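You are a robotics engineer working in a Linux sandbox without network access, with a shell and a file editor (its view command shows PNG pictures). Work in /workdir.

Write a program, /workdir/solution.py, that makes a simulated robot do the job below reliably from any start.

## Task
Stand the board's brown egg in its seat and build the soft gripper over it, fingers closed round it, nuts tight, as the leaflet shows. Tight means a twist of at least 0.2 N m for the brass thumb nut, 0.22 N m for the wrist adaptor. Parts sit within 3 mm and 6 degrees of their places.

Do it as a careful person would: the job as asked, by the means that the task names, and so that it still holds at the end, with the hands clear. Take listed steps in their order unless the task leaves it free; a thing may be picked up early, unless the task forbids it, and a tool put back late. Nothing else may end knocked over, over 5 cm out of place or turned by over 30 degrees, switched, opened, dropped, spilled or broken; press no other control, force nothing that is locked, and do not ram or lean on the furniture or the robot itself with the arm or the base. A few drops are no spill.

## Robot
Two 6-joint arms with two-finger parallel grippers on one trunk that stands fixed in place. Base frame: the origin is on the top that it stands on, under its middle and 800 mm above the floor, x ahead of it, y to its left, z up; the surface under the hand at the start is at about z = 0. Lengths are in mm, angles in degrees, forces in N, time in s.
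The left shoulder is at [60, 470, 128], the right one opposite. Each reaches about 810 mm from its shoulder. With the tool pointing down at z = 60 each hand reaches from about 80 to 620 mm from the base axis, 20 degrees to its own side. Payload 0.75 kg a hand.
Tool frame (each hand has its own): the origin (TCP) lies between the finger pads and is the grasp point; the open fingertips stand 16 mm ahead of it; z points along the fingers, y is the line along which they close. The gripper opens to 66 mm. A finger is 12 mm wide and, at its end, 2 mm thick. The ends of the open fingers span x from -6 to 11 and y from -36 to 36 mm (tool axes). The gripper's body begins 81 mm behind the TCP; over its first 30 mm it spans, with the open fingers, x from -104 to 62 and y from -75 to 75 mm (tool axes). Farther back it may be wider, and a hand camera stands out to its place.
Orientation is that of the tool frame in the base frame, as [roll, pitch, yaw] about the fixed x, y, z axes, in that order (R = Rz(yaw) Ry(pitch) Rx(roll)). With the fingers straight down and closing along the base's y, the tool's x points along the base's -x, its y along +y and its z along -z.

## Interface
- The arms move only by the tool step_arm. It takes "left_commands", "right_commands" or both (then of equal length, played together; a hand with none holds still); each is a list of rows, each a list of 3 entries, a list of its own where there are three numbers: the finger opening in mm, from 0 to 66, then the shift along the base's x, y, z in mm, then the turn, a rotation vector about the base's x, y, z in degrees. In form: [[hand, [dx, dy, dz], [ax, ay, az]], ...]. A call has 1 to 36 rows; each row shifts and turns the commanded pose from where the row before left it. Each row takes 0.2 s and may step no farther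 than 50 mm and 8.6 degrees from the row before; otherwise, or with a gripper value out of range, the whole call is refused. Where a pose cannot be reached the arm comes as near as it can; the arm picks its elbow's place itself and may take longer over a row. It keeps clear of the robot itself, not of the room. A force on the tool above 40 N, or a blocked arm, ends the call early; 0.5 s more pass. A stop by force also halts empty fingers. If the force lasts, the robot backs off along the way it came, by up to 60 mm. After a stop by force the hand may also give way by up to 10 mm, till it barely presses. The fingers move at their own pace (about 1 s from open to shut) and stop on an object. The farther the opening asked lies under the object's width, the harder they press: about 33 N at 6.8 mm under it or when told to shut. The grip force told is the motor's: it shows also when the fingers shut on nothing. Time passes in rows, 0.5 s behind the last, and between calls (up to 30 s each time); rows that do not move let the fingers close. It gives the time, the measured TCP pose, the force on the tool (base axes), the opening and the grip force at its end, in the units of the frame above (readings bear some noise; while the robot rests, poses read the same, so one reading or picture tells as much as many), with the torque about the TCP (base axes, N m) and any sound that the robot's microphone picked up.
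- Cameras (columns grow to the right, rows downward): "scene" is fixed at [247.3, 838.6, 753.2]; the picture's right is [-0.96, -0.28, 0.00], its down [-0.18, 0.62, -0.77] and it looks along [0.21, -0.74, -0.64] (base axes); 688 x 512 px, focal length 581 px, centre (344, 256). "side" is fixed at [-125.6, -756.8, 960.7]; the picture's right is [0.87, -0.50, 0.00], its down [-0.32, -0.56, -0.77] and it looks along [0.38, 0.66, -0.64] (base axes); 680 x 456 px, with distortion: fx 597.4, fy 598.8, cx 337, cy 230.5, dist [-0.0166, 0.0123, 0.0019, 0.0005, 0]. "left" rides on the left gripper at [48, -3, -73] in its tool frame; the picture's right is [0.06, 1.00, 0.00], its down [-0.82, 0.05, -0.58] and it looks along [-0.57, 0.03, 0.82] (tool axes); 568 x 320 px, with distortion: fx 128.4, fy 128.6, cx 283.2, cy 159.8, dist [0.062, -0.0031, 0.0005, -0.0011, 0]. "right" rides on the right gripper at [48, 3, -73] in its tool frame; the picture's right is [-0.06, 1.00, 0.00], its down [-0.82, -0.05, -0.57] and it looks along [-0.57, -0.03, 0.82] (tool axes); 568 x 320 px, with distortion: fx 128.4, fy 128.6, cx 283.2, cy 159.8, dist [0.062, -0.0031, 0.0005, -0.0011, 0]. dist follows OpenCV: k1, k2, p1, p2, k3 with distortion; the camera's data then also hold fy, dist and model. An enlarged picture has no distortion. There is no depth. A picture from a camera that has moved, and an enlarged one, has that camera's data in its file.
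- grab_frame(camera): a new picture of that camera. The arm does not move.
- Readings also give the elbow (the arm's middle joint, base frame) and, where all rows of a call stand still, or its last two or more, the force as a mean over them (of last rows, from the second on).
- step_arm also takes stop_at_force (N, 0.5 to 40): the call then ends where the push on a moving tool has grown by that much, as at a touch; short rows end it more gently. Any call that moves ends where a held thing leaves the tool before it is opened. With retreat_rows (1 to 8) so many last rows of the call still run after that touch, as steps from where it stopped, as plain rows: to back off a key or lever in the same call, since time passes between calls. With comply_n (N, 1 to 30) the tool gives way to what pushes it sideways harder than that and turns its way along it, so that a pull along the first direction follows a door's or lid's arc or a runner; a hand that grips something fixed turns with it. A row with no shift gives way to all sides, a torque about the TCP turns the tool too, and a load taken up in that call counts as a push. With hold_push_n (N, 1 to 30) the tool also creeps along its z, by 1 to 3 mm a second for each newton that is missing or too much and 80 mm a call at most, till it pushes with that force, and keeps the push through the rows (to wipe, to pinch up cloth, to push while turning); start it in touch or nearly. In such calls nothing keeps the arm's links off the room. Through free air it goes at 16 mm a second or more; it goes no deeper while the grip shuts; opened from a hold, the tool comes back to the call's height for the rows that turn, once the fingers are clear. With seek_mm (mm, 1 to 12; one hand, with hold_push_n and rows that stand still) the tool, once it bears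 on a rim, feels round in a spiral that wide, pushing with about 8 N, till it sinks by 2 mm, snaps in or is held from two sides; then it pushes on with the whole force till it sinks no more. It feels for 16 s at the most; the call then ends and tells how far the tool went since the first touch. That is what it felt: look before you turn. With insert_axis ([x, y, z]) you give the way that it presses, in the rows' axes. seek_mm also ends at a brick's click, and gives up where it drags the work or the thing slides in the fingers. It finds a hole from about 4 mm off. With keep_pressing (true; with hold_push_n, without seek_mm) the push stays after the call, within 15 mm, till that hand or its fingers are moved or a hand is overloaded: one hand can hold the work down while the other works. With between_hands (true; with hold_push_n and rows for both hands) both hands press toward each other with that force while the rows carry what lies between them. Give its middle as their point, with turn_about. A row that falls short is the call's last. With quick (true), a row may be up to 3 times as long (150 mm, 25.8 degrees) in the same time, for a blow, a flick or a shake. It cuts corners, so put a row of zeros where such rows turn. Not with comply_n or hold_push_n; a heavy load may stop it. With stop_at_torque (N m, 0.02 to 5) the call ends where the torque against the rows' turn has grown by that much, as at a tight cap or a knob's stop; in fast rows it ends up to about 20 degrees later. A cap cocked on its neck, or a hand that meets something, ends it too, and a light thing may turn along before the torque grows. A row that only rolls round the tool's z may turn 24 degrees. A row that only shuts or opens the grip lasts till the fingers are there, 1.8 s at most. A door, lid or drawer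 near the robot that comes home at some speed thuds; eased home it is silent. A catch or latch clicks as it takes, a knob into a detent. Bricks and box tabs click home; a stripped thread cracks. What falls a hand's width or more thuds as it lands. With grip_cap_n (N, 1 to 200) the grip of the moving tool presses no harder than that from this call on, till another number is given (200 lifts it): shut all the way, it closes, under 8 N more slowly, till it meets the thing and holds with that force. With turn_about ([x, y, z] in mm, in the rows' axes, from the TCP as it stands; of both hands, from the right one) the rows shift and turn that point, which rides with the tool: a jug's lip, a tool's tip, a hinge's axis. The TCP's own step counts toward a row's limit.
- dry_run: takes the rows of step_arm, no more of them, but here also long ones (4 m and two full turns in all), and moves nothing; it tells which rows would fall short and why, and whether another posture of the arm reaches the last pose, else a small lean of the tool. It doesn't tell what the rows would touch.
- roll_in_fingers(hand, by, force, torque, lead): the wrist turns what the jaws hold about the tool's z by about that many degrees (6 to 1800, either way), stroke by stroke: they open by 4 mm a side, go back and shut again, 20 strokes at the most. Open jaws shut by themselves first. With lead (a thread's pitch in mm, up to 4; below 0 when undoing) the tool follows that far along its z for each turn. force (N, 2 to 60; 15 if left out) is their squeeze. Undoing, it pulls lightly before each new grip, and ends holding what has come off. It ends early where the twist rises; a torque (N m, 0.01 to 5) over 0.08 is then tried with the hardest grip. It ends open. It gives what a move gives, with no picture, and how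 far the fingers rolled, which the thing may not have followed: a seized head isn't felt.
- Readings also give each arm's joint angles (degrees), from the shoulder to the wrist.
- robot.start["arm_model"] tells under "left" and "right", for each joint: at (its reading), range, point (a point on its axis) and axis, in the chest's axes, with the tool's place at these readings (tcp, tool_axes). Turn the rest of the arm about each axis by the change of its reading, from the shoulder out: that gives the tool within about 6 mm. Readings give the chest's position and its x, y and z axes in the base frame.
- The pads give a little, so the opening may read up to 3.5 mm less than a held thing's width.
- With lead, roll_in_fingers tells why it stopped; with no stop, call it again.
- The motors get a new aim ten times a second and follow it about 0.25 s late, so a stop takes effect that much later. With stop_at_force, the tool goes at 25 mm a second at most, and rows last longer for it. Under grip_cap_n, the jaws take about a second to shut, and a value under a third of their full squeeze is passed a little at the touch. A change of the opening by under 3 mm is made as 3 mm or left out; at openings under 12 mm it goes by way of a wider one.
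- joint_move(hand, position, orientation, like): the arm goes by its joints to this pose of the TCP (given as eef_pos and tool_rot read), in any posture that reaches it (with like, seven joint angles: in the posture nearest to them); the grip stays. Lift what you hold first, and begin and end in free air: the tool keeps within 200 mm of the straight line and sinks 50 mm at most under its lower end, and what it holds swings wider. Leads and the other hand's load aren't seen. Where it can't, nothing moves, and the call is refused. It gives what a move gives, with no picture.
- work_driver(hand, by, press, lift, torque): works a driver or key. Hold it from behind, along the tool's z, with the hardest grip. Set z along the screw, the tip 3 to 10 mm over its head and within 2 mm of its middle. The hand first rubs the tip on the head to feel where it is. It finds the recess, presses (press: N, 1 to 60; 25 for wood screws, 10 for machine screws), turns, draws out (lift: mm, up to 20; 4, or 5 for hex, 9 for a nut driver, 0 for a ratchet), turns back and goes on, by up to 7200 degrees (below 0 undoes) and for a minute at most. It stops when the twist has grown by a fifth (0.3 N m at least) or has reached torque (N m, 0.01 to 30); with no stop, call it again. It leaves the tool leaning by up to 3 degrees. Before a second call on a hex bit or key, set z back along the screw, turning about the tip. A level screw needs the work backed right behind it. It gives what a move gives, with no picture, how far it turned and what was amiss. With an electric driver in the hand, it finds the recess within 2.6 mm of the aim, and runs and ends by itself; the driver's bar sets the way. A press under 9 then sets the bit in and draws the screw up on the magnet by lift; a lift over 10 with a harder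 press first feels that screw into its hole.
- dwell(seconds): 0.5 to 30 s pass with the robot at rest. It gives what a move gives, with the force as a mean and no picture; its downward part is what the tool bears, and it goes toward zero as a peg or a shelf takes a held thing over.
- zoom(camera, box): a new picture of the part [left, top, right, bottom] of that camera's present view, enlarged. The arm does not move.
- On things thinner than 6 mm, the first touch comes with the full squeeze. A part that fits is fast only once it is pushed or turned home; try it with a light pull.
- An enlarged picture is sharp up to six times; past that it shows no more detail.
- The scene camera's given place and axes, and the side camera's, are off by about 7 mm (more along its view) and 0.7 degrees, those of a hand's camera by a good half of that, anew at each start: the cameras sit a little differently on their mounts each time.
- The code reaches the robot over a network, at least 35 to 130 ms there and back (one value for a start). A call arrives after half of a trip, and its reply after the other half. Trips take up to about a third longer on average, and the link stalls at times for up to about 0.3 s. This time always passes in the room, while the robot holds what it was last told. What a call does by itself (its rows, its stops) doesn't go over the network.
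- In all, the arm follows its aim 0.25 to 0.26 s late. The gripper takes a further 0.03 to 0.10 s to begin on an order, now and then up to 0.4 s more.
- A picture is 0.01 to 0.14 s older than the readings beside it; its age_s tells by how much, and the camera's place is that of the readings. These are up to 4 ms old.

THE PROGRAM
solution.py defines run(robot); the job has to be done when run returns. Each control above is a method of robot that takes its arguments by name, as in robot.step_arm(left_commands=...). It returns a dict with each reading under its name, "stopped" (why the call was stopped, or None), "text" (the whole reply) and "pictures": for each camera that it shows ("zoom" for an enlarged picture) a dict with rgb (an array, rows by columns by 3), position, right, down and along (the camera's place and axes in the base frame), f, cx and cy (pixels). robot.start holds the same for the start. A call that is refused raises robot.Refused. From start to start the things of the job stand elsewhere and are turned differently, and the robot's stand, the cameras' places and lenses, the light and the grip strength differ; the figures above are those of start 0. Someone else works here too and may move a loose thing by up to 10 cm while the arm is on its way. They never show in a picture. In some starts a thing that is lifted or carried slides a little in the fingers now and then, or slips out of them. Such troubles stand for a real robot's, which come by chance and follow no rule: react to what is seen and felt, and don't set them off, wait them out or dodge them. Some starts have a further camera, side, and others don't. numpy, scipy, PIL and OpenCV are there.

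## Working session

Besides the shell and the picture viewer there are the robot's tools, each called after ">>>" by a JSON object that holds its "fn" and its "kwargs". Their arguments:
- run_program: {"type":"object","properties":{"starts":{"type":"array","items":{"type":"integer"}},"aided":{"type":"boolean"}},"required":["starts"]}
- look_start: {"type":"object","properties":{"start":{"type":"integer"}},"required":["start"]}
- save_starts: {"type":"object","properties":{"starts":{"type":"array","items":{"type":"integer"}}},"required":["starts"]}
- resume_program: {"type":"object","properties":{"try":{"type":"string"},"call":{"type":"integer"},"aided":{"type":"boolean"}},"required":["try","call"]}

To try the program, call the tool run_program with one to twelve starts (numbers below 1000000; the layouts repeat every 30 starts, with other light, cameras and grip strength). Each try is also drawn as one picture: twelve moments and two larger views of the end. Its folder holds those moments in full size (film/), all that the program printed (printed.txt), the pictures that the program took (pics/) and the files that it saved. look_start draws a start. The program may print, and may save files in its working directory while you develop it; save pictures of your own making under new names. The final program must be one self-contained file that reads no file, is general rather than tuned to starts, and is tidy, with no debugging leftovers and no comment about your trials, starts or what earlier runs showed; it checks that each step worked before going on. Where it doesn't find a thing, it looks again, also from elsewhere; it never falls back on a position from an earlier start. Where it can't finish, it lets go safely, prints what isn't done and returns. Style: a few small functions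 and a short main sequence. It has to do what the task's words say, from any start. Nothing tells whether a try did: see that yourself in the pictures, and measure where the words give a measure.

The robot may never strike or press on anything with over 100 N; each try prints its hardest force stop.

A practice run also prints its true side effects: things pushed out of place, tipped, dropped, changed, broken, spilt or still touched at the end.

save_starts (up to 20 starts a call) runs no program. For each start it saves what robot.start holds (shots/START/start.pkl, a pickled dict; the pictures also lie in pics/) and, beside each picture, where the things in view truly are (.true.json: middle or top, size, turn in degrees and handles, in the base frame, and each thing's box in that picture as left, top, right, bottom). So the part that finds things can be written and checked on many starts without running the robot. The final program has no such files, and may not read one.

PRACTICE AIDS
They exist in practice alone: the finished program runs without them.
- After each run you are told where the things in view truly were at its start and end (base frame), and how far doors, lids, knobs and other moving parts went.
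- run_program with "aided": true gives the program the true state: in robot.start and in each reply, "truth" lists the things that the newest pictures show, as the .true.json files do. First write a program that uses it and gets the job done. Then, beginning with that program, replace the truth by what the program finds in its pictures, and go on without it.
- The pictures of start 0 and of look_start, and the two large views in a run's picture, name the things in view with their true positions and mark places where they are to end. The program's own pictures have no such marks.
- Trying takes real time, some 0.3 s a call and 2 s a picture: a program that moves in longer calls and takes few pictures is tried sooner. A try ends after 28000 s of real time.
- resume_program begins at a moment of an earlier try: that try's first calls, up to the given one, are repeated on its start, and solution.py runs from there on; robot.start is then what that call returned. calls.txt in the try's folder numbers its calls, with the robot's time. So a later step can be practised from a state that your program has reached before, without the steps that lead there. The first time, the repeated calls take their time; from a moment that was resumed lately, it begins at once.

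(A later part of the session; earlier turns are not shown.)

```bash
cd /workdir; for d in runs/056_*; do echo "== $d $(grep -m1 misfit $d/log.txt | sed 's/.*board/board/')"; awk '/FIT finger 1/{f=1} /FIT ring 1/{f=0} f' $d/log.txt | grep -E '^FIT|^pick|^slide|^put_down|PRINT|pinch' | cut -c1-120 | sed 's/cpu [0-9.]*//; s/off.*//; s/pinch.*w /w /' | tr '\n' ';' | cut -c1-1300; echo; done
```

```text
== runs/056_start210     holds 75 False short 13.2 misfit 13.2 mm 0.4 deg
FIT finger 1;    w 13.8 q [ 42.7  43.   49.8  40.8  57.5 -62.3];pick finger calls 891-904 t 1130  back 50 width 13.8 ;slide calls 923-979 t 1183  ;FIT finger 2;    w 13.8 q [ 22.3  17.6  86.3  41.   64.  -81.9];pick finger calls 990-1004 t 1212  back 50 width 13.8 ;slide calls 1023-1087 t 1271  ;FIT finger 3;    w 13.8 q [ 37.1  29.3  60.5  13.3  78.9 -54.7];pick finger calls 1098-1115 t 1300  back 50 width 13.8 ;put_down calls 1126-1149 t 1331  ;pick finger calls 1149-1159 SETBACK the finger is not where it was;PRINT 1159 Once more: the finger is not where it was.;    w 13.8 q [ 24.7  16.7  86.5  36.3  63.  -79.4];pick finger calls 1174-1189 t 1373  back 50 width 13.8 ;slide calls 1211-1289 t 1440  ;

== runs/056_start211     holds 73 False short 13.6 misfit 13.6 mm 1.3 deg
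FIT finger 1;    w 17.7 q [ 46.3  17.2  83.9 -22.4  60.1  55.9];pick finger calls 912-926 t 1220  back 50 width 17.7 ;slide calls 946-1198 t 1447  ;FIT finger 2;    w 13.9 q [ 18.9  14.2  88.7  34.4  70.4 -80.8];pick finger calls 1216-1231 t 1493  back 50 width 13.9 ;slide calls 1250-1282 t 1529  ;FIT finger 3;    w 13.6 q [ 35.7  28.3  65.9 -20.1 103.3 124.7];pick finger calls 1293-1305 t 1554  back 50 width 13.6 ;slide calls 1324-1376 t 1609  ;

== runs/056_start212     holds 67 False short 13.0 misfit 13.1 mm 0.5 deg
FIT finger 1;    w 17.8 q [ 44.3  10.5  94.3 -27.5  53.   57.8];pick finger calls 946-961 t 1202  back 50 width 17.8 ;slide calls 990-1094 t 1305  ;FIT finger 2;    w 13.6 q [ 14.8  12.9  91.1  34.5  69.9 -85.8];pick finger calls 1105-1118 t 1333  back 50 width 13.6 ;slide calls 1137-1187 t 1379  ;FIT finger 3;    w 13.6 q [ 33.4  23.7  73.2 -23.9  96.1 123.8];pick finger calls 1198-1211 t 1404  back 50 width 13.6 ;slide calls 1230-1345 t 1496  ;

== runs/056_start214     holds 66 False short 15.9 misfit 15.9 mm 0.8 deg
FIT finger 1;    w 4.2 q [ 46.6  14.5  87.9 -29.5  58.7  61.4];pick finger calls 991-1003 t 1288  back 50 width 4.2 ;slide calls 1022-1328 SETBACK the right hand met something;PRINT 1328 Once more: the right hand met something.;put_down calls 1341-1346 SETBACK the right hand met something;PRINT 1346 Once more: the right hand met something.;PRINT 1354 Once more: the right hand met something.;PRINT 1367 Once more: the right hand met something.;PRINT 1387 Once more: the finger is not where it was seen.;    w 18.1 q [ 32.8   1.9 104.8 -20.   54.   46.8];pick finger calls 1393-1406 t 1612  back 50 width 18.1 ;slide calls 1426-1495 t 1680  ;FIT finger 2;    w 13.9 q [ 15.7  14.4  91.3  44.4  70.9 -85.8];pick finger calls 1507-1523 t 1715  back 50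 width 13.9 ;slide calls 1542-1607 t 1778  ;FIT finger 3;PRINT 1676 Once more: no hand gets at the finger.;PRINT 1682 Once more: no hand gets at the finger.;PRINT 1688 Once more: no hand gets at the finger.;PRINT 1694 Once more: no hand gets at the finger.;PRINT 1700 Once more: no hand gets at the finger.;PRINT 1706 Once more: no hand gets at the finger.;PRINT 1712 Once more: no hand gets at the finger.;PRINT 1718 Once more: no hand gets at the finger.;PRINT 1724 Once more: no hand gets at the finger.;PRINT 1730 Once more: no hand gets at the f

== runs/056_start215     holds 73 False short 10.1 misfit 10.3 mm 0.1 deg
FIT finger 1;    w 17.9 q [ 48.   17.2  84.7 -28.5  59.   61.1];pick finger calls 1124-1140 t 1472  back 50 width 17.9 ;slide calls 1160-1220 t 1534  ;FIT finger 2;    w 13.9 q [ 18.1  16.4  88.7  40.4  69.  -82.6];pick finger calls 1235-1252 t 1576  back 50 width 13.9 ;slide calls 1271-1318 t 1623  ;FIT finger 3;    w 13.9 q [ 37.7  31.2  61.3 -24.  104.3 129.1];pick finger calls 1329-1344 t 1650  back 50 width 13.9 ;slide calls 1363-1415 t 1703  ;

== runs/056_start218     holds 68 False short 10.0 misfit 10.0 mm 1.1 deg
FIT finger 1;    w 13.8 q [ 53.4  56.   30.2  38.1  52.2 -50. ];pick finger calls 858-876 t 1141  back 50 width 13.8 ;slide calls 896-948 t 1196  ;FIT finger 2;pick finger calls 962-967 SETBACK the finger is not where it was;PRINT 967 Once more: the finger is not where it was.;PRINT 979 Once more: the finger is not where it was seen.;    w 13.8 q [  15.6    7.2  107.8   55.2   63.  -100.1];pick finger calls 985-998 t 1252  back 50 width 13.8 ;slide calls 1018-1065 t 1302  ;FIT finger 3;PRINT 1132 Once more: no finger is to be seen.;PRINT 1189 Once more: no finger is to be seen.;PRINT 1249 Once more: no finger is to be seen.;PRINT 1310 Once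 more: no finger is to be seen.;PRINT 1372 Once more: no finger is to be seen.;PRINT 1437 Once more: the finger is not where it was seen.;PRINT 1494 Once more: no finger is to be seen.;PRINT 1546 Once more: no finger is to be seen.;PRINT 1606 Once more: the finger is not where it was seen.;PRINT 1666 Once more: no finger is to be seen.;PRINT 1732 Once more: the finger is not where it was seen.;PRINT 1789 Once more: no finger is to be seen.;

== runs/056_start220     holds 70 False short 12.3 misfit 12.3 mm 0.4 deg
FIT finger 1;    w 14.1 q [ 48.1  34.9  58.6  28.9  57.3 -51.9];pick finger calls 749-766 t 1018  back 50 width 14.1 ;slide calls 786-820 t 1056  ;FIT finger 2;    w 14.1 q [ 33.9  14.2  92.6  39.   55.4 -72.1];pick finger calls 834-848 t 1090  back 50 width 14.1 ;slide calls 867-902 t 1130  ;FIT finger 3;    w 18.3 q [ 45.6  17.3  79.1 -11.1  75.6  50. ];pick finger calls 913-930 t 1159  back 50 width 18.3 ;put_down calls 941-965 t 1193  ;    w 14.1 q [ 30.2   8.6  99.1  33.8  57.5 -72.5];pick finger calls 965-981 t 1208  back 50 width 14.1 ;slide calls 1000-1069 t 1274  ;

== runs/056_start222     holds 68 False short 17.0 misfit 17.2 mm 0.1 deg
FIT finger 1;    w 4.1 q [ 57.5  18.8  86.3 -51.3  53.4  75.5];pick finger calls 880-896 t 1180  back 50 width 4.1 ;slide calls 919-1090 t 1344  ;FIT finger 2;    w 13.9 q [ 25.6  15.7  89.2  37.7  60.4 -82.4];pick finger calls 1101-1117 t 1378  back 50 width 13.9 ;slide calls 1136-1178 t 1420  ;FIT finger 3;    w 13.9 q [ 41.2  32.1  57.8 -18.1 100.6 -54.8];pick finger calls 1189-1204 t 1448  back 50 width 13.9 ;slide calls 1223-1271 t 1495  ;

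== runs/056_start225     holds 72 False short 12.6 misfit 12.6 mm 0.6 deg
FIT finger 1;    w 4.0 q [ 56.3  21.3  82.1 -49.5  58.3  75.9];pick finger calls 970-982 t 1253  back 50 width 4.0 ;slide calls 1005-1428 SETBACK the right hand met something;PRINT 1428 Once more: the right hand met something.;put_down calls 1441-1449 SETBACK the right arm met something;PRINT 1449 Once more: the right arm met something.;put_down calls 1462-1464 SETBACK the right arm met something;PRINT 1464 Once more: the right arm met something.;PRINT 1486 Once more: the finger is not where it was seen.;    w 4.0 q [ 45.    1.8 110.1 -51.5  42.   74. ];pick finger calls 1492-1505 t 1660  back 50 width 4.0 ;slide calls 1528-1578 t 1713  ;FIT finger 2;    w 13.8 q [ 23.5  18.   87.   40.3  65.7 -81.7];pick finger calls 1592-1609 t 1746  back 50 width 13.8 ;slide calls 1628-1696 t 1805  ;FIT finger 3;    w 4.0 q [39.4 52.9 52.2 45.4 56.6 53.9];pick finger calls 1726-1741 t 1868  back 20 width 4.0 ;put_down calls 1744-1750 SETBACK the left arm has no free way;PRINT 1750 Once more: the left arm has no free way.;PRINT 1761 Once more: the finger has slipped.;put_down calls 1772-1791 t 1913  ;PRINT 1797 Once more: the finger is not where it was seen.;    w 4.0 q [ 21.9  14.1 123.8  76.5  31.6  26.2];pick finger calls 1820-1837 t 1958  back 50 width 4.0 ;put_down calls 1841-1868 t 1988  

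== runs/056_start234     holds 71 False short 11.1 misfit 11.2 mm 1.1 deg
FIT finger 1;    w 4.1 q [ 56.5  20.3  83.7 -50.   56.2  77.4];pick finger calls 962-977 t 1280  back 50 width 4.1 ;slide calls 1000-1145 t 1404  ;FIT finger 2;    w 13.9 q [ 25.2  18.5  84.4  36.1  64.6 -78.5];pick finger calls 1157-1174 t 1438  back 50 width 13.9 ;slide calls 1193-1217 t 1467  ;FIT finger 3;    w 13.9 q [ 40.2  33.9  54.4 -17.7 102.5 -52.5];pick finger calls 1228-1242 t 1494  back 50 width 13.9 ;slide calls 1262-1331 t 1559  ;

== runs/056_start236     holds 71 False short 13.2 misfit 13.2 mm 0.3 deg
FIT finger 1;    w 17.7 q [ 37.7   6.5  98.5 -22.6  51.5  51.7];pick finger calls 934-947 t 1289  back 50 width 17.7 ;slide calls 967-1041 t 1365  ;FIT finger 2;    w 13.9 q [ 21.7  16.7  87.8  38.5  63.7 -78. ];pick finger calls 1052-1067 t 1396  back 50 width 13.9 ;slide calls 1086-1145 t 1459  ;FIT finger 3;    w 17.7 q [  21.    29.5   61.4    4.7  104.4 -155. ];pick finger calls 1156-1174 t 1498  back 50 width 17.7 ;slide calls 1195-1261 t 1567  ;

== runs/056_start239     holds 66 False short 12.1 misfit 12.2 mm 0.3 deg
FIT finger 1;    w 13.8 q [ 50.7  50.4  29.8  25.6  71.9 -45.6];pick finger calls 930-946 t 1192  back 50 width 13.8 ;slide calls 966-1010 t 1238  ;FIT finger 2;    w 13.8 q [ 28.1   9.5  98.9  40.3  57.9 -75.7];pick finger calls 1024-1037 t 1271  back 50 width 13.8 ;slide calls 1056-1092 t 1307  ;FIT finger 3;    w 13.8 q [ 46.4  29.9  63.9 -22.4 107.1 138.8];pick finger calls 1103-1117 t 1333  back 50 width 13.8 ;slide calls 1136-1173 t 1375  ;
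```

```bash
cd /workdir; grep -E '^look_round|^confirm|^easiest|^draw_board|regain|touch|PRINT|^FIT' runs/056_start210/log.txt | cut -c1-700 | sed -n '1p;/FIT ring 1/,$p' | head -24; echo; grep -E '^look_round|^confirm|^easiest|^draw_board|regain|touch|PRINT|^FIT' runs/056_start225/log.txt | cut -c1-700 | sed -n '1p;/FIT finger 1/,$p' | head -70 | cut -c1-420
```

```text
look_round calls 2-34 t 59 cpu 30.9 palm [121.  241.9   7.2] tilt 0; manifold [ -70.4 -164.1    7. ] tilt 1; egg [-18.4 261.5  29. ] tilt 0; egg [-62.5 359.2  10.4] tilt 89; seat [-141.5  104.2   -5.4] tilt 83; adaptor [ -57.7 -292.4   17.7] tilt 1; coupling [-160.8  157.7  -14.7] tilt 87; nut [-65.2 183.9   7.8] tilt 2; nut [-13.1 176.3   7.3] tilt 7; nut [-97.2 -33.8   8. ] tilt 1; ring [  52.8 -122.5    4.8] tilt 178; ring [ 157.6 -254.2   -3.2] tilt 88; ring [-78.3  78.2  -0.8] tilt 28
FIT ring 1
easiest calls 1300-1300 t 1453 cpu 1.9 ring [  52.8 -122.5    4.8] tilt 178 right theta 130 tilt 52 rest None
confirm ring calls 1300-1306 t 1461 cpu 3.5 [  52.7 -122.1    5. ] tilt 0
easiest calls 1306-1306 t 1461 cpu 0.6 ring [  52.7 -122.1    5. ] tilt 0 right theta 50 tilt 50 rest None
PRINT 1396 Once more: the ring does not sit right.
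    regain True board [378.3  82.    1.8] stand [-0.1 -2.7 -1.3] F [array([ 5.5, -4.1,  2.6]), array([2.1, 0. , 1.4])]
easiest calls 1402-1402 t 1562 cpu 0.7 ring [ 22.8  34.5 182.3] tilt 0 left theta 10 tilt 10 rest None
FIT ring 2
easiest calls 1430-1430 SETBACK no hand gets at the ring
PRINT 1430 Once more: no hand gets at the ring.
    regain True board [378.2  82.1   1.8] stand [-0.1 -2.7 -1.3] F [array([-6.7,  7.7, -5.7]), array([2.1, 0. , 1.4])]
easiest calls 1436-1436 SETBACK no hand gets at the ring
PRINT 1436 Once more: no hand gets at the ring.
    regain True board [378.2  82.1   1.8] stand [-0.1 -2.7 -1.3] F [array([-6.7,  7.7, -5.7]), array([2.1, 0. , 1.4])]
easiest calls 1442-1442 SETBACK no hand gets at the ring
PRINT 1442 Once more: no hand gets at the ring.
    regain True board [378.2  82.1   1.8] stand [-0.1 -2.7 -1.3] F [array([-6.7,  7.7, -5.7]), array([2.1, 0. , 1.4])]
easiest calls 1448-1448 SETBACK no hand gets at the ring
PRINT 1448 Once more: no hand gets at the ring.
    regain True board [378.2  82.1   1.8] stand [-0.1 -2.7 -1.3] F [array([-6.7,  7.7, -5.7]), array([2.1, 0. , 1.4])]
easiest calls 1454-1454 SETBACK no hand gets at the ring
PRINT 1454 Once more: no hand gets at the ring.
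    regain True board [378.2  82.1   1.8] stand [-0.1 -2.7 -1.3] F [array([-6.7,  7.7, -5.7]), array([2.1, 0. , 1.4])]

look_round calls 2-39 t 56 cpu 35.1 palm [133.2 232.8   7. ] tilt 0; manifold [-128.5 -236.4    1.1] tilt 27; egg [-80.1 258.3  30.4] tilt 2; egg [-62.  359.1  10.2] tilt 96; seat [ -8.7 267.8  16.1] tilt 3; adaptor [-111.1  -18.5   18.2] tilt 2; coupling [-135.5   60.4  -16.9] tilt 11; nut [-153.7  176.4  -14.5] tilt 178; nut [-34.9 146.7   7.3] tilt 1; nut [155.1 -75.4   6.9] tilt 123; ring [  53.8 -262.5    5.9] t
FIT finger 1
easiest calls 970-970 t 1238 cpu 1.8 finger [ 100. -144.  130.] tilt 0 right theta 50 tilt 50 rest None
easiest calls 970-970 t 1238 cpu 0.5 finger [ 100. -144.  130.] tilt 0 right theta 50 tilt 50 rest None
PRINT 1428 Once more: the right hand met something.
    regain True board [358.   38.3   0.7] stand [-5.7  0.2  4.4] F [array([ 1.9, -1.6,  2.9]), array([2.2, 3.6, 5.6])]
PRINT 1449 Once more: the right arm met something.
    regain True board [357.2  36.4   0.6] stand [-6.9  0.1  4.9] F [array([ 1.9, -1.6,  2.9]), array([ 8.8, 10.2,  9.3])]
PRINT 1464 Once more: the right arm met something.
    regain True board [357.3  36.3   0.6] stand [-7.   0.1  4.9] F [array([ 1.9, -1.6,  2.9]), array([10.5, 11.2,  6.5])]
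easiest calls 1480-1480 t 1637 cpu 0.5 finger [  47.9 -128.5  150.8] tilt 10 left theta 40 tilt 48 rest None
confirm finger calls 1480-1486 SETBACK the finger is not where it was seen
PRINT 1486 Once more: the finger is not where it was seen.
    regain True board [357.7  36.3   0.6] stand [-7.1 -0.1  4.8] F [array([ 1.9, -1.6,  2.9]), array([ 4.7, 11.7,  4.4])]
easiest calls 1492-1492 t 1646 cpu 1.4 finger [ 100. -256.  130.] tilt 0 right theta 50 tilt 50 rest None
easiest calls 1492-1492 t 1646 cpu 0.7 finger [ 100. -256.  130.] tilt 0 right theta 50 tilt 50 rest None
FIT finger 2
easiest calls 1592-1592 t 1730 cpu 0.2 finger [ 100. -200.  130.] tilt 0 right theta 40 tilt 40 rest None
FIT finger 3
look_round calls 1704-1719 t 1830 cpu 5.2 egg [-58.9 372.7   8.4] tilt 96; adaptor [-111.1  -18.5   18.2] tilt 2; coupling [-132.4   73.9  -17.7] tilt 11; ring [  53.8 -262.5    5.9] tilt 5; ring [ 157.1 -115.4   -3.4] tilt 155; ring [167.7 136.5  -4.5] tilt 119; finger [110.1 -85.3  10.8] tilt 87
confirm finger calls 1719-1726 t 1846 cpu 8.0 [109.3 -82.7  16.2] tilt 87
easiest calls 1726-1726 t 1846 cpu 0.9 finger [109.3 -82.7  16.2] tilt 87 left theta 50 tilt 47 rest [ 100. -144.  122.    0.    0.    0.]
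PRINT 1750 Once more: the left arm has no free way.
    regain True board [357.9  36.4   0.5] stand [-7.2 -0.4  5. ] F [array([ 2.2, -0.4, -2.9]), array([3.2, 0.4, 3.1])]
PRINT 1761 Once more: the finger has slipped.
    regain True board [357.9  36.3   0.5] stand [-7.2 -0.3  5. ] F [array([12.4, -9.1,  0.9]), array([3.2, 0.4, 3.1])]
confirm finger calls 1791-1797 SETBACK the finger is not where it was seen
PRINT 1797 Once more: the finger is not where it was seen.
    regain True board [357.8  36.4   0.5] stand [-7.2 -0.3  5. ] F [array([ 4.1, -6. ,  1.6]), array([3.2, 0.4, 3.1])]
look_round calls 1803-1814 t 1927 cpu 4.9 egg [-57.8 373.3   9.6] tilt 96; adaptor [-111.1  -18.5   18.2] tilt 2; coupling [-131.6   74.6  -17.1] tilt 11; ring [  53.8 -262.5    5.9] tilt 5; ring [ 157.7 -115.    -3.3] tilt 155; ring [168.6 136.9  -3.9] tilt 119; finger [ 66.8 153.6  12.7] tilt 89
confirm finger calls 1814-1820 t 1938 cpu 4.5 [ 66.8 152.9  14.9] tilt 88
easiest calls 1820-1820 t 1938 cpu 0.9 finger [ 66.8 152.9  14.9] tilt 88 left theta 50 tilt 47 rest [ 100. -144.  122.    0.    0.    0.]
easiest calls 1868-1868 t 1988 cpu 0.9 finger [ 100.8 -144.7  134.1] tilt 0 right theta 20 tilt 20 rest [  92.8 -256.   122.     0.     0.   180. ]
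easiest calls 1913-1913 t 2033 cpu 0.2 finger [  92.  -254.7  131.6] tilt 1 right theta 30 tilt 29 rest None
FIT ring 1
easiest calls 1992-1992 t 2094 cpu 1.4 ring [  53.8 -262.5    5.9] tilt 5 right theta 40 tilt 42 rest None
confirm ring calls 1992-1998 t 2103 cpu 3.4 [  53.4 -261.7    4.9] tilt 0
easiest calls 1998-1998 t 2103 cpu 0.5 ring [  53.4 -261.7    4.9] tilt 0 right theta 40 tilt 40 rest None
FIT ring 2
easiest calls 2059-2059 t 2163 cpu 0.6 ring [168.6 136.   -3.9] tilt 119 left theta 130 tilt 12 rest None
confirm ring calls 2059-2066 SETBACK the ring is not where it was seen
PRINT 2066 Once more: the ring is not where it was seen.
    regain True board [357.3  36.1   0.5] stand [-6.7  0.   4.8] F [array([-7.5,  7. , -2.1]), array([2.7, 0.4, 4.2])]
    touch right [-0.32, 0.38, -0.87] x [-0.56, 0.66, 0.5] 
    TRUTH touch seat [0, -1, 49] y33 t0; egg [-1, 0, 83] y62 t12; palm [-6, -13, 203] y155 t0; finger [-37, -5, 146] y-175 t0; ring [17, 36, 203] y-138 t0; finger [20, -31, 146] y-54 t0; finger [15, 33, 146] y65 t0; nut [-41, 56, 190] y-163 t0; nut [69, 5, 190] y174 t0; nut [-30, -65, 190] y-31 t0; adaptor [-105, -20, 45] y-85 t0
    regain True board [347.4  34.2  -1.2] stand [-6.7  0.1  4.8] F [array([ 4. , -0.6,  4.8]), array([ 9. , -3.3, -8.1])]
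    regain True board [336.1  36.1  -3.1] stand [-6.8  0.1  4.8] F [array([ 4. , -0.6,  4.8]), array([18.6, -1.6, -2.7])]
    regain True board [326.3  37.8  -4.8] stand [-6.9  0.1  4.8] F [array([ 4. , -0.6,  4.8]), array([17.1, -2.5, -1.4])]
    regain True board [325.6  38.2  -5. ] stand [-6.9  0.1  4.9] F [array([ 4. , -0.6,  4.8]), array([-8. , -2.9, -2.1])]
draw_board calls 2072-2123 t 2211 cpu 4.9 
confirm ring calls 2123-2129 t 2219 cpu 3.2 [ 196.  -104.6   -4.8] tilt 180
easiest calls 2129-2129 t 2219 cpu 0.4 ring [ 196.  -104.6   -4.8] tilt 180 right theta 150 tilt 30 rest None
FIT ring 3
look_round calls 2222-2234 t 2315 cpu 1.4 egg [-60.9 365.1  10.3] tilt 96; adaptor [-111.1  -18.5   18.2] tilt 2; coupling [184.  150.6  -0.9] tilt 87
look_round calls 2234-2271 t 2361 cpu 7.1 egg [-61.2 365.   10. ] tilt 96; adaptor [-111.1  -18.5   18.2] tilt 2; coupling [183.6 150.4  -1.1] tilt 87
PRINT 2271 Once more: no ring is to be seen.
    regain True board [325.7  38.3  -4.9] stand [-7.  -0.1  4.8] F [array([ 2.5, -0.3,  3.5]), array([1.2, 5.1, 3.2])]
look_round calls 2277-2289 t 2376 cpu 1.2 egg [-60.3 366.1  10.4] tilt 96; adaptor [-111.1  -18.5   18.2] tilt 2; coupling [184.8 151.8  -0.6] tilt 87
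look_round calls 2289-2326 t 2424 cpu 6.3 egg [-60.5 365.6  10.4] tilt 96; adaptor [-111.1  -18.5   18.2] tilt 2; coupling [184.6 151.3  -0.7] tilt 87
PRINT 2326 Once more: no ring is to be seen.
    regain True board [325.9  38.3  -4.9] stand [-7.  -0.2  4.8] F [array([-0.1,  0.3,  2. ]), array([3.1, 1.7, 5.3])]
look_round calls 2332-2344 t 2438 cpu 1.1 egg [-60.6 365.6  10.4] tilt 96; adaptor [-111.1  -18.5   18.2] tilt 2; coupling [184.6 151.3  -0.7] tilt 87
look_round calls 2344-2378 t 2481 cpu 5.8 egg [-60.6 365.1  10.4] tilt 96; adaptor [-111.1  -18.5   18.2] tilt 2; coupling [184.5 150.8  -0.9] tilt 87
PRINT 2378 Once more: no ring is to be seen.
    regain True board [326.1  38.4  -4.8] stand [-7.1 -0.2  4.8] F [array([ 1.2, -0.1,  2.5]), array([3. , 2. , 4.4])]
look_round calls 2384-2396 t 2494 cpu 1.2 egg [-60.7 365.1  10.4] tilt 96; adaptor [-111.1  -18.5   18.2] tilt 2; coupling [184.4 150.8  -0.9] tilt 87
look_round calls 2396-2432 t 2538 cpu 6.9 egg [-60.7 364.9  10.2] tilt 96; adaptor [-111.1  -18.5   18.2] tilt 2; coupling [184.4 150.6  -1. ] tilt 87
PRINT 2432 Once more: no ring is to be seen.
    regain True board [326.2  38.5  -4.8] stand [-7.2 -0.2  4.8] F [array([-1.7, -0.1, -3.8]), array([0.1, 0.2, 2.4])]
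look_round calls 2438-2450 t 2551 cpu 1.3 egg [-60.7 364.9  10.2] tilt 96; adaptor [-111.1  -18.5   18.2] tilt 2; coupling [184.4 150.6  -1. ] tilt 87
```

```bash
cd /workdir; awk '/FIT finger 2/{f=1} f' runs/056_start218/log.txt | grep -E 'finger|PRINT|^look_round|regain' | grep -v 'watch\|TRUTH' | cut -c1-220 | sed '/see.*finger True/d' | head -40;  grep -h 'TRUTH setback' runs/056_start218/log.txt | sed -n 5,6p | cut -c1-600; sed -n '/^def add_board/,/^def /p;/RACK_SLOTS =/p;/BOARD_EDGE/p' src/b_shapes.py; echo; awk '/FIT finger 3/{f=1} f' runs/056_start210/log.txt | grep -B12 -A12 -m1 'PRINT' | cut -c1-200
```

```text
FIT finger 2
easiest calls 962-962 t 1214 cpu 0.5 finger [ 100. -144.  130.] tilt 0 right theta 40 tilt 40 rest None
easiest calls 962-962 t 1214 cpu 0.2 finger [ 100. -144.  130.] tilt 0 right theta 40 tilt 40 rest None
   see 967 right finger False score 0.40 seen 182 sur 3 / score 0.41 seen 177 sur 5 step [ 0.8 -3.5  4.9 -2.4 -3.5 -3.2] doubt [3.2 3.3 0.5 5.  5.  5. ]
pick finger calls 962-967 SETBACK the finger is not where it was
PRINT 967 Once more: the finger is not where it was.
    regain True board [311.3  40.5  -0.1] stand [ 6.1  2.3 -0.1] F [array([ 3.2, -0.9,  4.8]), array([-5.5, -3.6, -1.6])]
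easiest calls 973-973 t 1225 cpu 0.5 finger [ 100. -144.  130.] tilt 0 right theta 40 tilt 40 rest None
    identify ['finger'] 2 evidence -3.2 score 0.37 like 0.35 at [  96.2 -144.9  143.3] tilt 4
confirm finger calls 973-979 SETBACK the finger is not where it was seen
PRINT 979 Once more: the finger is not where it was seen.
    regain True board [311.1  40.7  -0.1] stand [ 6.2  2.3 -0.1] F [array([ 3.2, -0.9,  4.8]), array([-0.7, -3.2, -0.1])]
easiest calls 985-985 t 1236 cpu 0.2 finger [ 100. -256.  130.] tilt 0 right theta 50 tilt 50 rest None
pick finger calls 985-998 t 1252 cpu 1.0 back 50 width 13.8 off [ 1.   0.2 -0.8  0.6  0.1 -0.1]
sits_right finger calls 1071-1076 t 1315 cpu 2.0 True
FIT finger 3
look_round calls 1076-1091 t 1334 cpu 11.7 egg [-64.1 366.5  11.2] tilt 95; adaptor [   4.2 -189.7   17.1] tilt 3; coupling [-178.   121.8  -15.7] tilt 91; ring [113.  -29.9   5.3] tilt 177; ring [  56. -202.    5.] tilt
look_round calls 1091-1132 t 1406 cpu 23.1 egg [-63.  366.1  10.2] tilt 95; adaptor [   4.2 -189.7   17.1] tilt 3; coupling [-177.4  121.6  -16.4] tilt 91; ring [113.  -29.9   5.3] tilt 177; ring [  56. -202.    5.] tilt
PRINT 1132 Once more: no finger is to be seen.
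    regain True board [310.3  41.2   0.1] stand [ 6.4  2.1 -0.3] F [array([-4.9,  2.2, -5. ]), array([3.9, 0.5, 4.8])]
look_round calls 1138-1155 t 1443 cpu 6.8 egg [-64.1 366.7  10.4] tilt 95; adaptor [   4.2 -189.7   17.1] tilt 3; coupling [-178.3  122.1  -16. ] tilt 91; ring [113.  -29.9   5.3] tilt 177; ring [  56. -202.    5.] tilt 
look_round calls 1155-1189 t 1493 cpu 22.6 egg [-65.  365.6  10.2] tilt 95; adaptor [   4.2 -189.7   17.1] tilt 3; coupling [-178.8  120.8  -16.2] tilt 91; ring [113.  -29.9   5.3] tilt 177; ring [  56. -202.    5.] tilt
PRINT 1189 Once more: no finger is to be seen.
    regain True board [311.2  41.3  -0.1] stand [ 5.9  2.2 -0.1] F [array([ 3.4, -0.3,  4.8]), array([-4.2, -6.9, -4.8])]
look_round calls 1195-1210 t 1530 cpu 11.5 egg [-64.9 365.9  10.3] tilt 95; adaptor [   4.2 -189.7   17.1] tilt 3; coupling [-179.   121.2  -16.1] tilt 91; ring [113.  -29.9   5.3] tilt 177; ring [  56. -202.    5.] tilt
look_round calls 1210-1249 t 1592 cpu 24.4 egg [-64.6 365.4  10.4] tilt 95; adaptor [   4.2 -189.7   17.1] tilt 3; coupling [-178.7  120.7  -16.2] tilt 91; ring [113.  -29.9   5.3] tilt 177; ring [  56. -202.    5.] tilt
PRINT 1249 Once more: no finger is to be seen.
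    regain True board [311.3  41.3  -0.1] stand [ 5.7  2.2 -0.2] F [array([ 3.7, -0.1,  3.3]), array([-0.1, -1.1, -3.8])]
look_round calls 1255-1272 t 1630 cpu 5.0 egg [-70.9 363.5  10.5] tilt 95; adaptor [   4.2 -189.7   17.1] tilt 3; coupling [-182.3  117.5  -15.9] tilt 91; ring [113.  -29.9   5.3] tilt 177; ring [  56. -202.    5.] tilt 
look_round calls 1272-1310 t 1684 cpu 20.8 egg [-66.4 364.9  10.6] tilt 95; adaptor [   4.2 -189.7   17.1] tilt 3; coupling [-179.7  119.9  -15.9] tilt 91; ring [113.  -29.9   5.3] tilt 177; ring [  56. -202.    5.] tilt
PRINT 1310 Once more: no finger is to be seen.
    regain True board [311.7  41.5  -0.2] stand [ 5.6  2.2 -0.1] F [array([ 0.6, -0.4,  1.7]), array([3.3, 0.6, 5.5])]
look_round calls 1316-1333 t 1719 cpu 5.0 egg [-71.  363.2  10.5] tilt 95; adaptor [   4.2 -189.7   17.1] tilt 3; coupling [-182.3  117.3  -15.7] tilt 91; ring [113.  -29.9   5.3] tilt 177; ring [  56. -202.    5.] tilt 
look_round calls 1333-1372 t 1778 cpu 19.9 egg [-65.5 365.1  10.4] tilt 95; adaptor [   4.2 -189.7   17.1] tilt 3; coupling [-179.3  120.2  -16. ] tilt 91; ring [113.  -29.9   5.3] tilt 177; ring [  56. -202.    5.] tilt
PRINT 1372 Once more: no finger is to be seen.
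    regain True board [311.6  41.6  -0.1] stand [ 5.6  2.2 -0.1] F [array([3.5, 0.5, 3.9]), array([-3.8,  2.1, -2.9])]
look_round calls 1378-1393 t 1812 cpu 6.1 egg [-65.4 365.1  10.4] tilt 95; adaptor [   4.2 -189.7   17.1] tilt 3; coupling [-179.1  120.2  -16. ] tilt 91; ring [113.  -29.9   5.3] tilt 177; ring [  56. -202.    5.] tilt 
look_round calls 1393-1430 t 1860 cpu 19.1 egg [-65.1 365.   10.4] tilt 95; adaptor [   4.2 -189.7   17.1] tilt 3; coupling [-179.   120.2  -16.1] tilt 91; ring [113.  -29.9   5.3] tilt 177; ring [  56. -202.    5.] tilt
    identify ['finger'] 288 evidence -5.1 score 0.28 like 0.03 at [ 125.4 -294.3  -13.4] tilt 101
    identify ['finger'] 288 evidence -7.5 score 0.25 like 0.03 at [  74.1 -308.5   -4.2] tilt 89
    TRUTH setback seat [-16, -16, 49] y-126 t0; egg [-17, -16, 83] y-149 t6; palm [-22, -28, 203] y150 t0; finger [2, 15, 146] y60 t0; ring [90, -49, 28] y-77 t0; nut [-51, 45, 190] y91 t0; nut [54, -16, 190] y-16 t0; nut [-51, -77, 190] y79 t0; stand [336, 44, 110] y-90 t0
    TRUTH setback seat [3, 0, 49] y-126 t0; egg [3, 0, 83] y-149 t7; palm [-2, -12, 203] y150 t0; finger [22, 31, 146] y60 t0; finger [22, -32, 146] y-60 t0; nut [-31, 61, 190] y91 t0; nut [73, 0, 190] y-16 t0; nut [-32, -60, 190] y79 t0
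RACK_SLOTS = [(100, y) for y in (-256, -200, -144)]
BOARD_EDGE, MAT_EDGE, EGG_REST = rect(-115, 144.5, -300, 300), rect(-122, 298, -307, 404), (-80.3, 258)
def add_board(shape):
    """The board with its rack and egg rest. The origin lies on the board, under the middle of the stand."""
    shape.plate(BOARD_EDGE, -8, 0).plate(rect(120, 126, -285, -115), 0, 122, 'metal')
    shape.plate(BOARD_EDGE, -8, 0).plate(rect(120, 126, -285, -115), 0, 122, 'metal')
    shape.circle(23, 14, (1, 1), EGG_REST).hole(19, 14, 1, EGG_REST)
    for a in range(0, 360, 60):
        shape.block(np.r_[arc(23, a, a + 60), arc(21, a, a + 60, step=60)] + EGG_REST, 0, 14, 'metal')
    ends = [-285] + [y + side for _, y in RACK_SLOTS for side in (-11.25, 11.25)] + [-115]
    for a, b in zip(ends[::2], ends[1::2]):
        shape.plate(rect(74, 120, a, b), 116, 122, 'metal')
    return shape


def add_stand(shape):

release calls 1145-1149 t 1331 cpu 0.0 
put_down calls 1126-1149 t 1331 cpu 0.8 
easiest calls 1149-1149 t 1331 cpu 0.2 finger [  93.7 -259.7  132.6] tilt 1 right theta 40 tilt 41 rest None
   see 1153 right board False score 0.48 seen 245 sur 7 / score 0.48 seen 244 sur 4 / score 0.70 seen 253 sur 5 step [12.3  0.1 -1.1  0.1  0.2  2.1] doubt [1.8 1.3 1.3 0.1 0.2 0.2]
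   see 1153 right palm None score 0.60 seen 19 sur 0 step [-0.1  0.   0.1  0.  -0.   0. ] doubt [1.2 1.1 0.9 0.1 0.1 0.2]
   see 1153 right stand True score 0.66 seen 66 sur 0 step [ 0.6 -0.  -0.  -0.   0.  -0.1] doubt [1.1 1.2 0.9 0.1 0.1 0.2]
   see 1154 right finger True score 0.73 seen 151 sur 20 step [ 0.1  0.2 -1.7 12.4  2.   3.8] doubt [1.9 2.  1.9 3.1 3.  3. ]
   see 1158 right board True score 0.47 seen 258 sur 8 / score 0.47 seen 258 sur 4 / score 0.75 seen 248 sur 5 step [12.7  0.2 -1.2  0.1  0.1  2.1] doubt [1.5 1.1 1.2 0.1 0.2 0.2]
   see 1158 right palm True score 0.77 seen 49 sur 2 step [-1.3 -0.5  0.   0.  -0.1  0.2] doubt [0.9 0.5 0.5 0.1 0.1 0.2]
   see 1158 right stand True score 0.81 seen 50 sur 0 step [ 0.2  0.  -0.  -0.   0.  -0. ] doubt [0.5 0.4 0.4 0.1 0.1 0.2]
   see 1159 right finger False score 0.36 seen 128 sur 10 / score 0.54 seen 140 sur 10 step [-1.6 -1.9  2.5 -9.6  2.3 -9.5] doubt [0.9 1.  0.6 0.5 0.3 0.5]
pick finger calls 1149-1159 SETBACK the finger is not where it was
PRINT 1159 Once more: the finger is not where it was.
    at persist > attempt > fetch > pick > approach
    TRUTH setback seat [1, 5, 49] y-159 t0; egg [-1, 6, 83] y-145 t12; palm [-6, 16, 203] y31 t0; finger [18, 37, 146] y61 t0; finger [19, -27, 146] y-58 t0; nut [-36, 65, 190] y91 t0; nut [-34, -56, 
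   see 1160 scene board True score 0.82 seen 416 sur 7 step [ 1.2 -0.3  0.1 -0.1  0.1 -0.2] doubt [0.8 0.7 0.6 0.1 0.1 0.2]
   see 1161 side board True score 0.82 seen 386 sur 3 step [ 0.1 -0.5 -0.2 -0.1  0.   0. ] doubt [0.2 0.5 0.4 0.1 0.1 0. ]
   see 1162 scene palm True score 0.80 seen 238 sur 1 step [-0.1  0.  -0.1  0.1 -0.1 -0. ] doubt [0.3 0.3 0.3 0.1 0.1 0.1]
   see 1162 scene stand True score 0.83 seen 368 sur 3 step [-0.2 -0.3  0.2 -0.1  0.  -0. ] doubt [0.2 0.4 0.2 0.1 0.1 0.1]
   see 1163 side palm True score 0.79 seen 296 sur 4 step [-0.1  0.4  0.2 -0.  -0.   0. ] doubt [0.2 0.3 0.2 0.1 0.1 0.1]
   see 1163 side stand True score 0.74 seen 306 sur 1 step [-0.1  0.2  0.   0.1  0.  -0. ] doubt [0.2 0.2 0.2 0.1 0.1 0.1]
   see 1164 scene board True score 0.82 seen 416 sur 0 step [ 0. -0.  0. -0.  0.  0.] doubt [0.1 0.2 0.1 0.  0.  0. ]
   see 1165 side board True score 0.83 seen 386 sur 1 step [ 0.  -0.1 -0.  -0.   0.   0. ] doubt [0.1 0.2 0.2 0.  0.  0. ]
    regain True board [378.5  82.4   1.8] stand [ 0.1 -2.7 -1.3] F [array([4. , 0.1, 5. ]), array([7.3, 3.6, 1. ])]
recover calls 1159-1168 t 1349 cpu 0.6 
```

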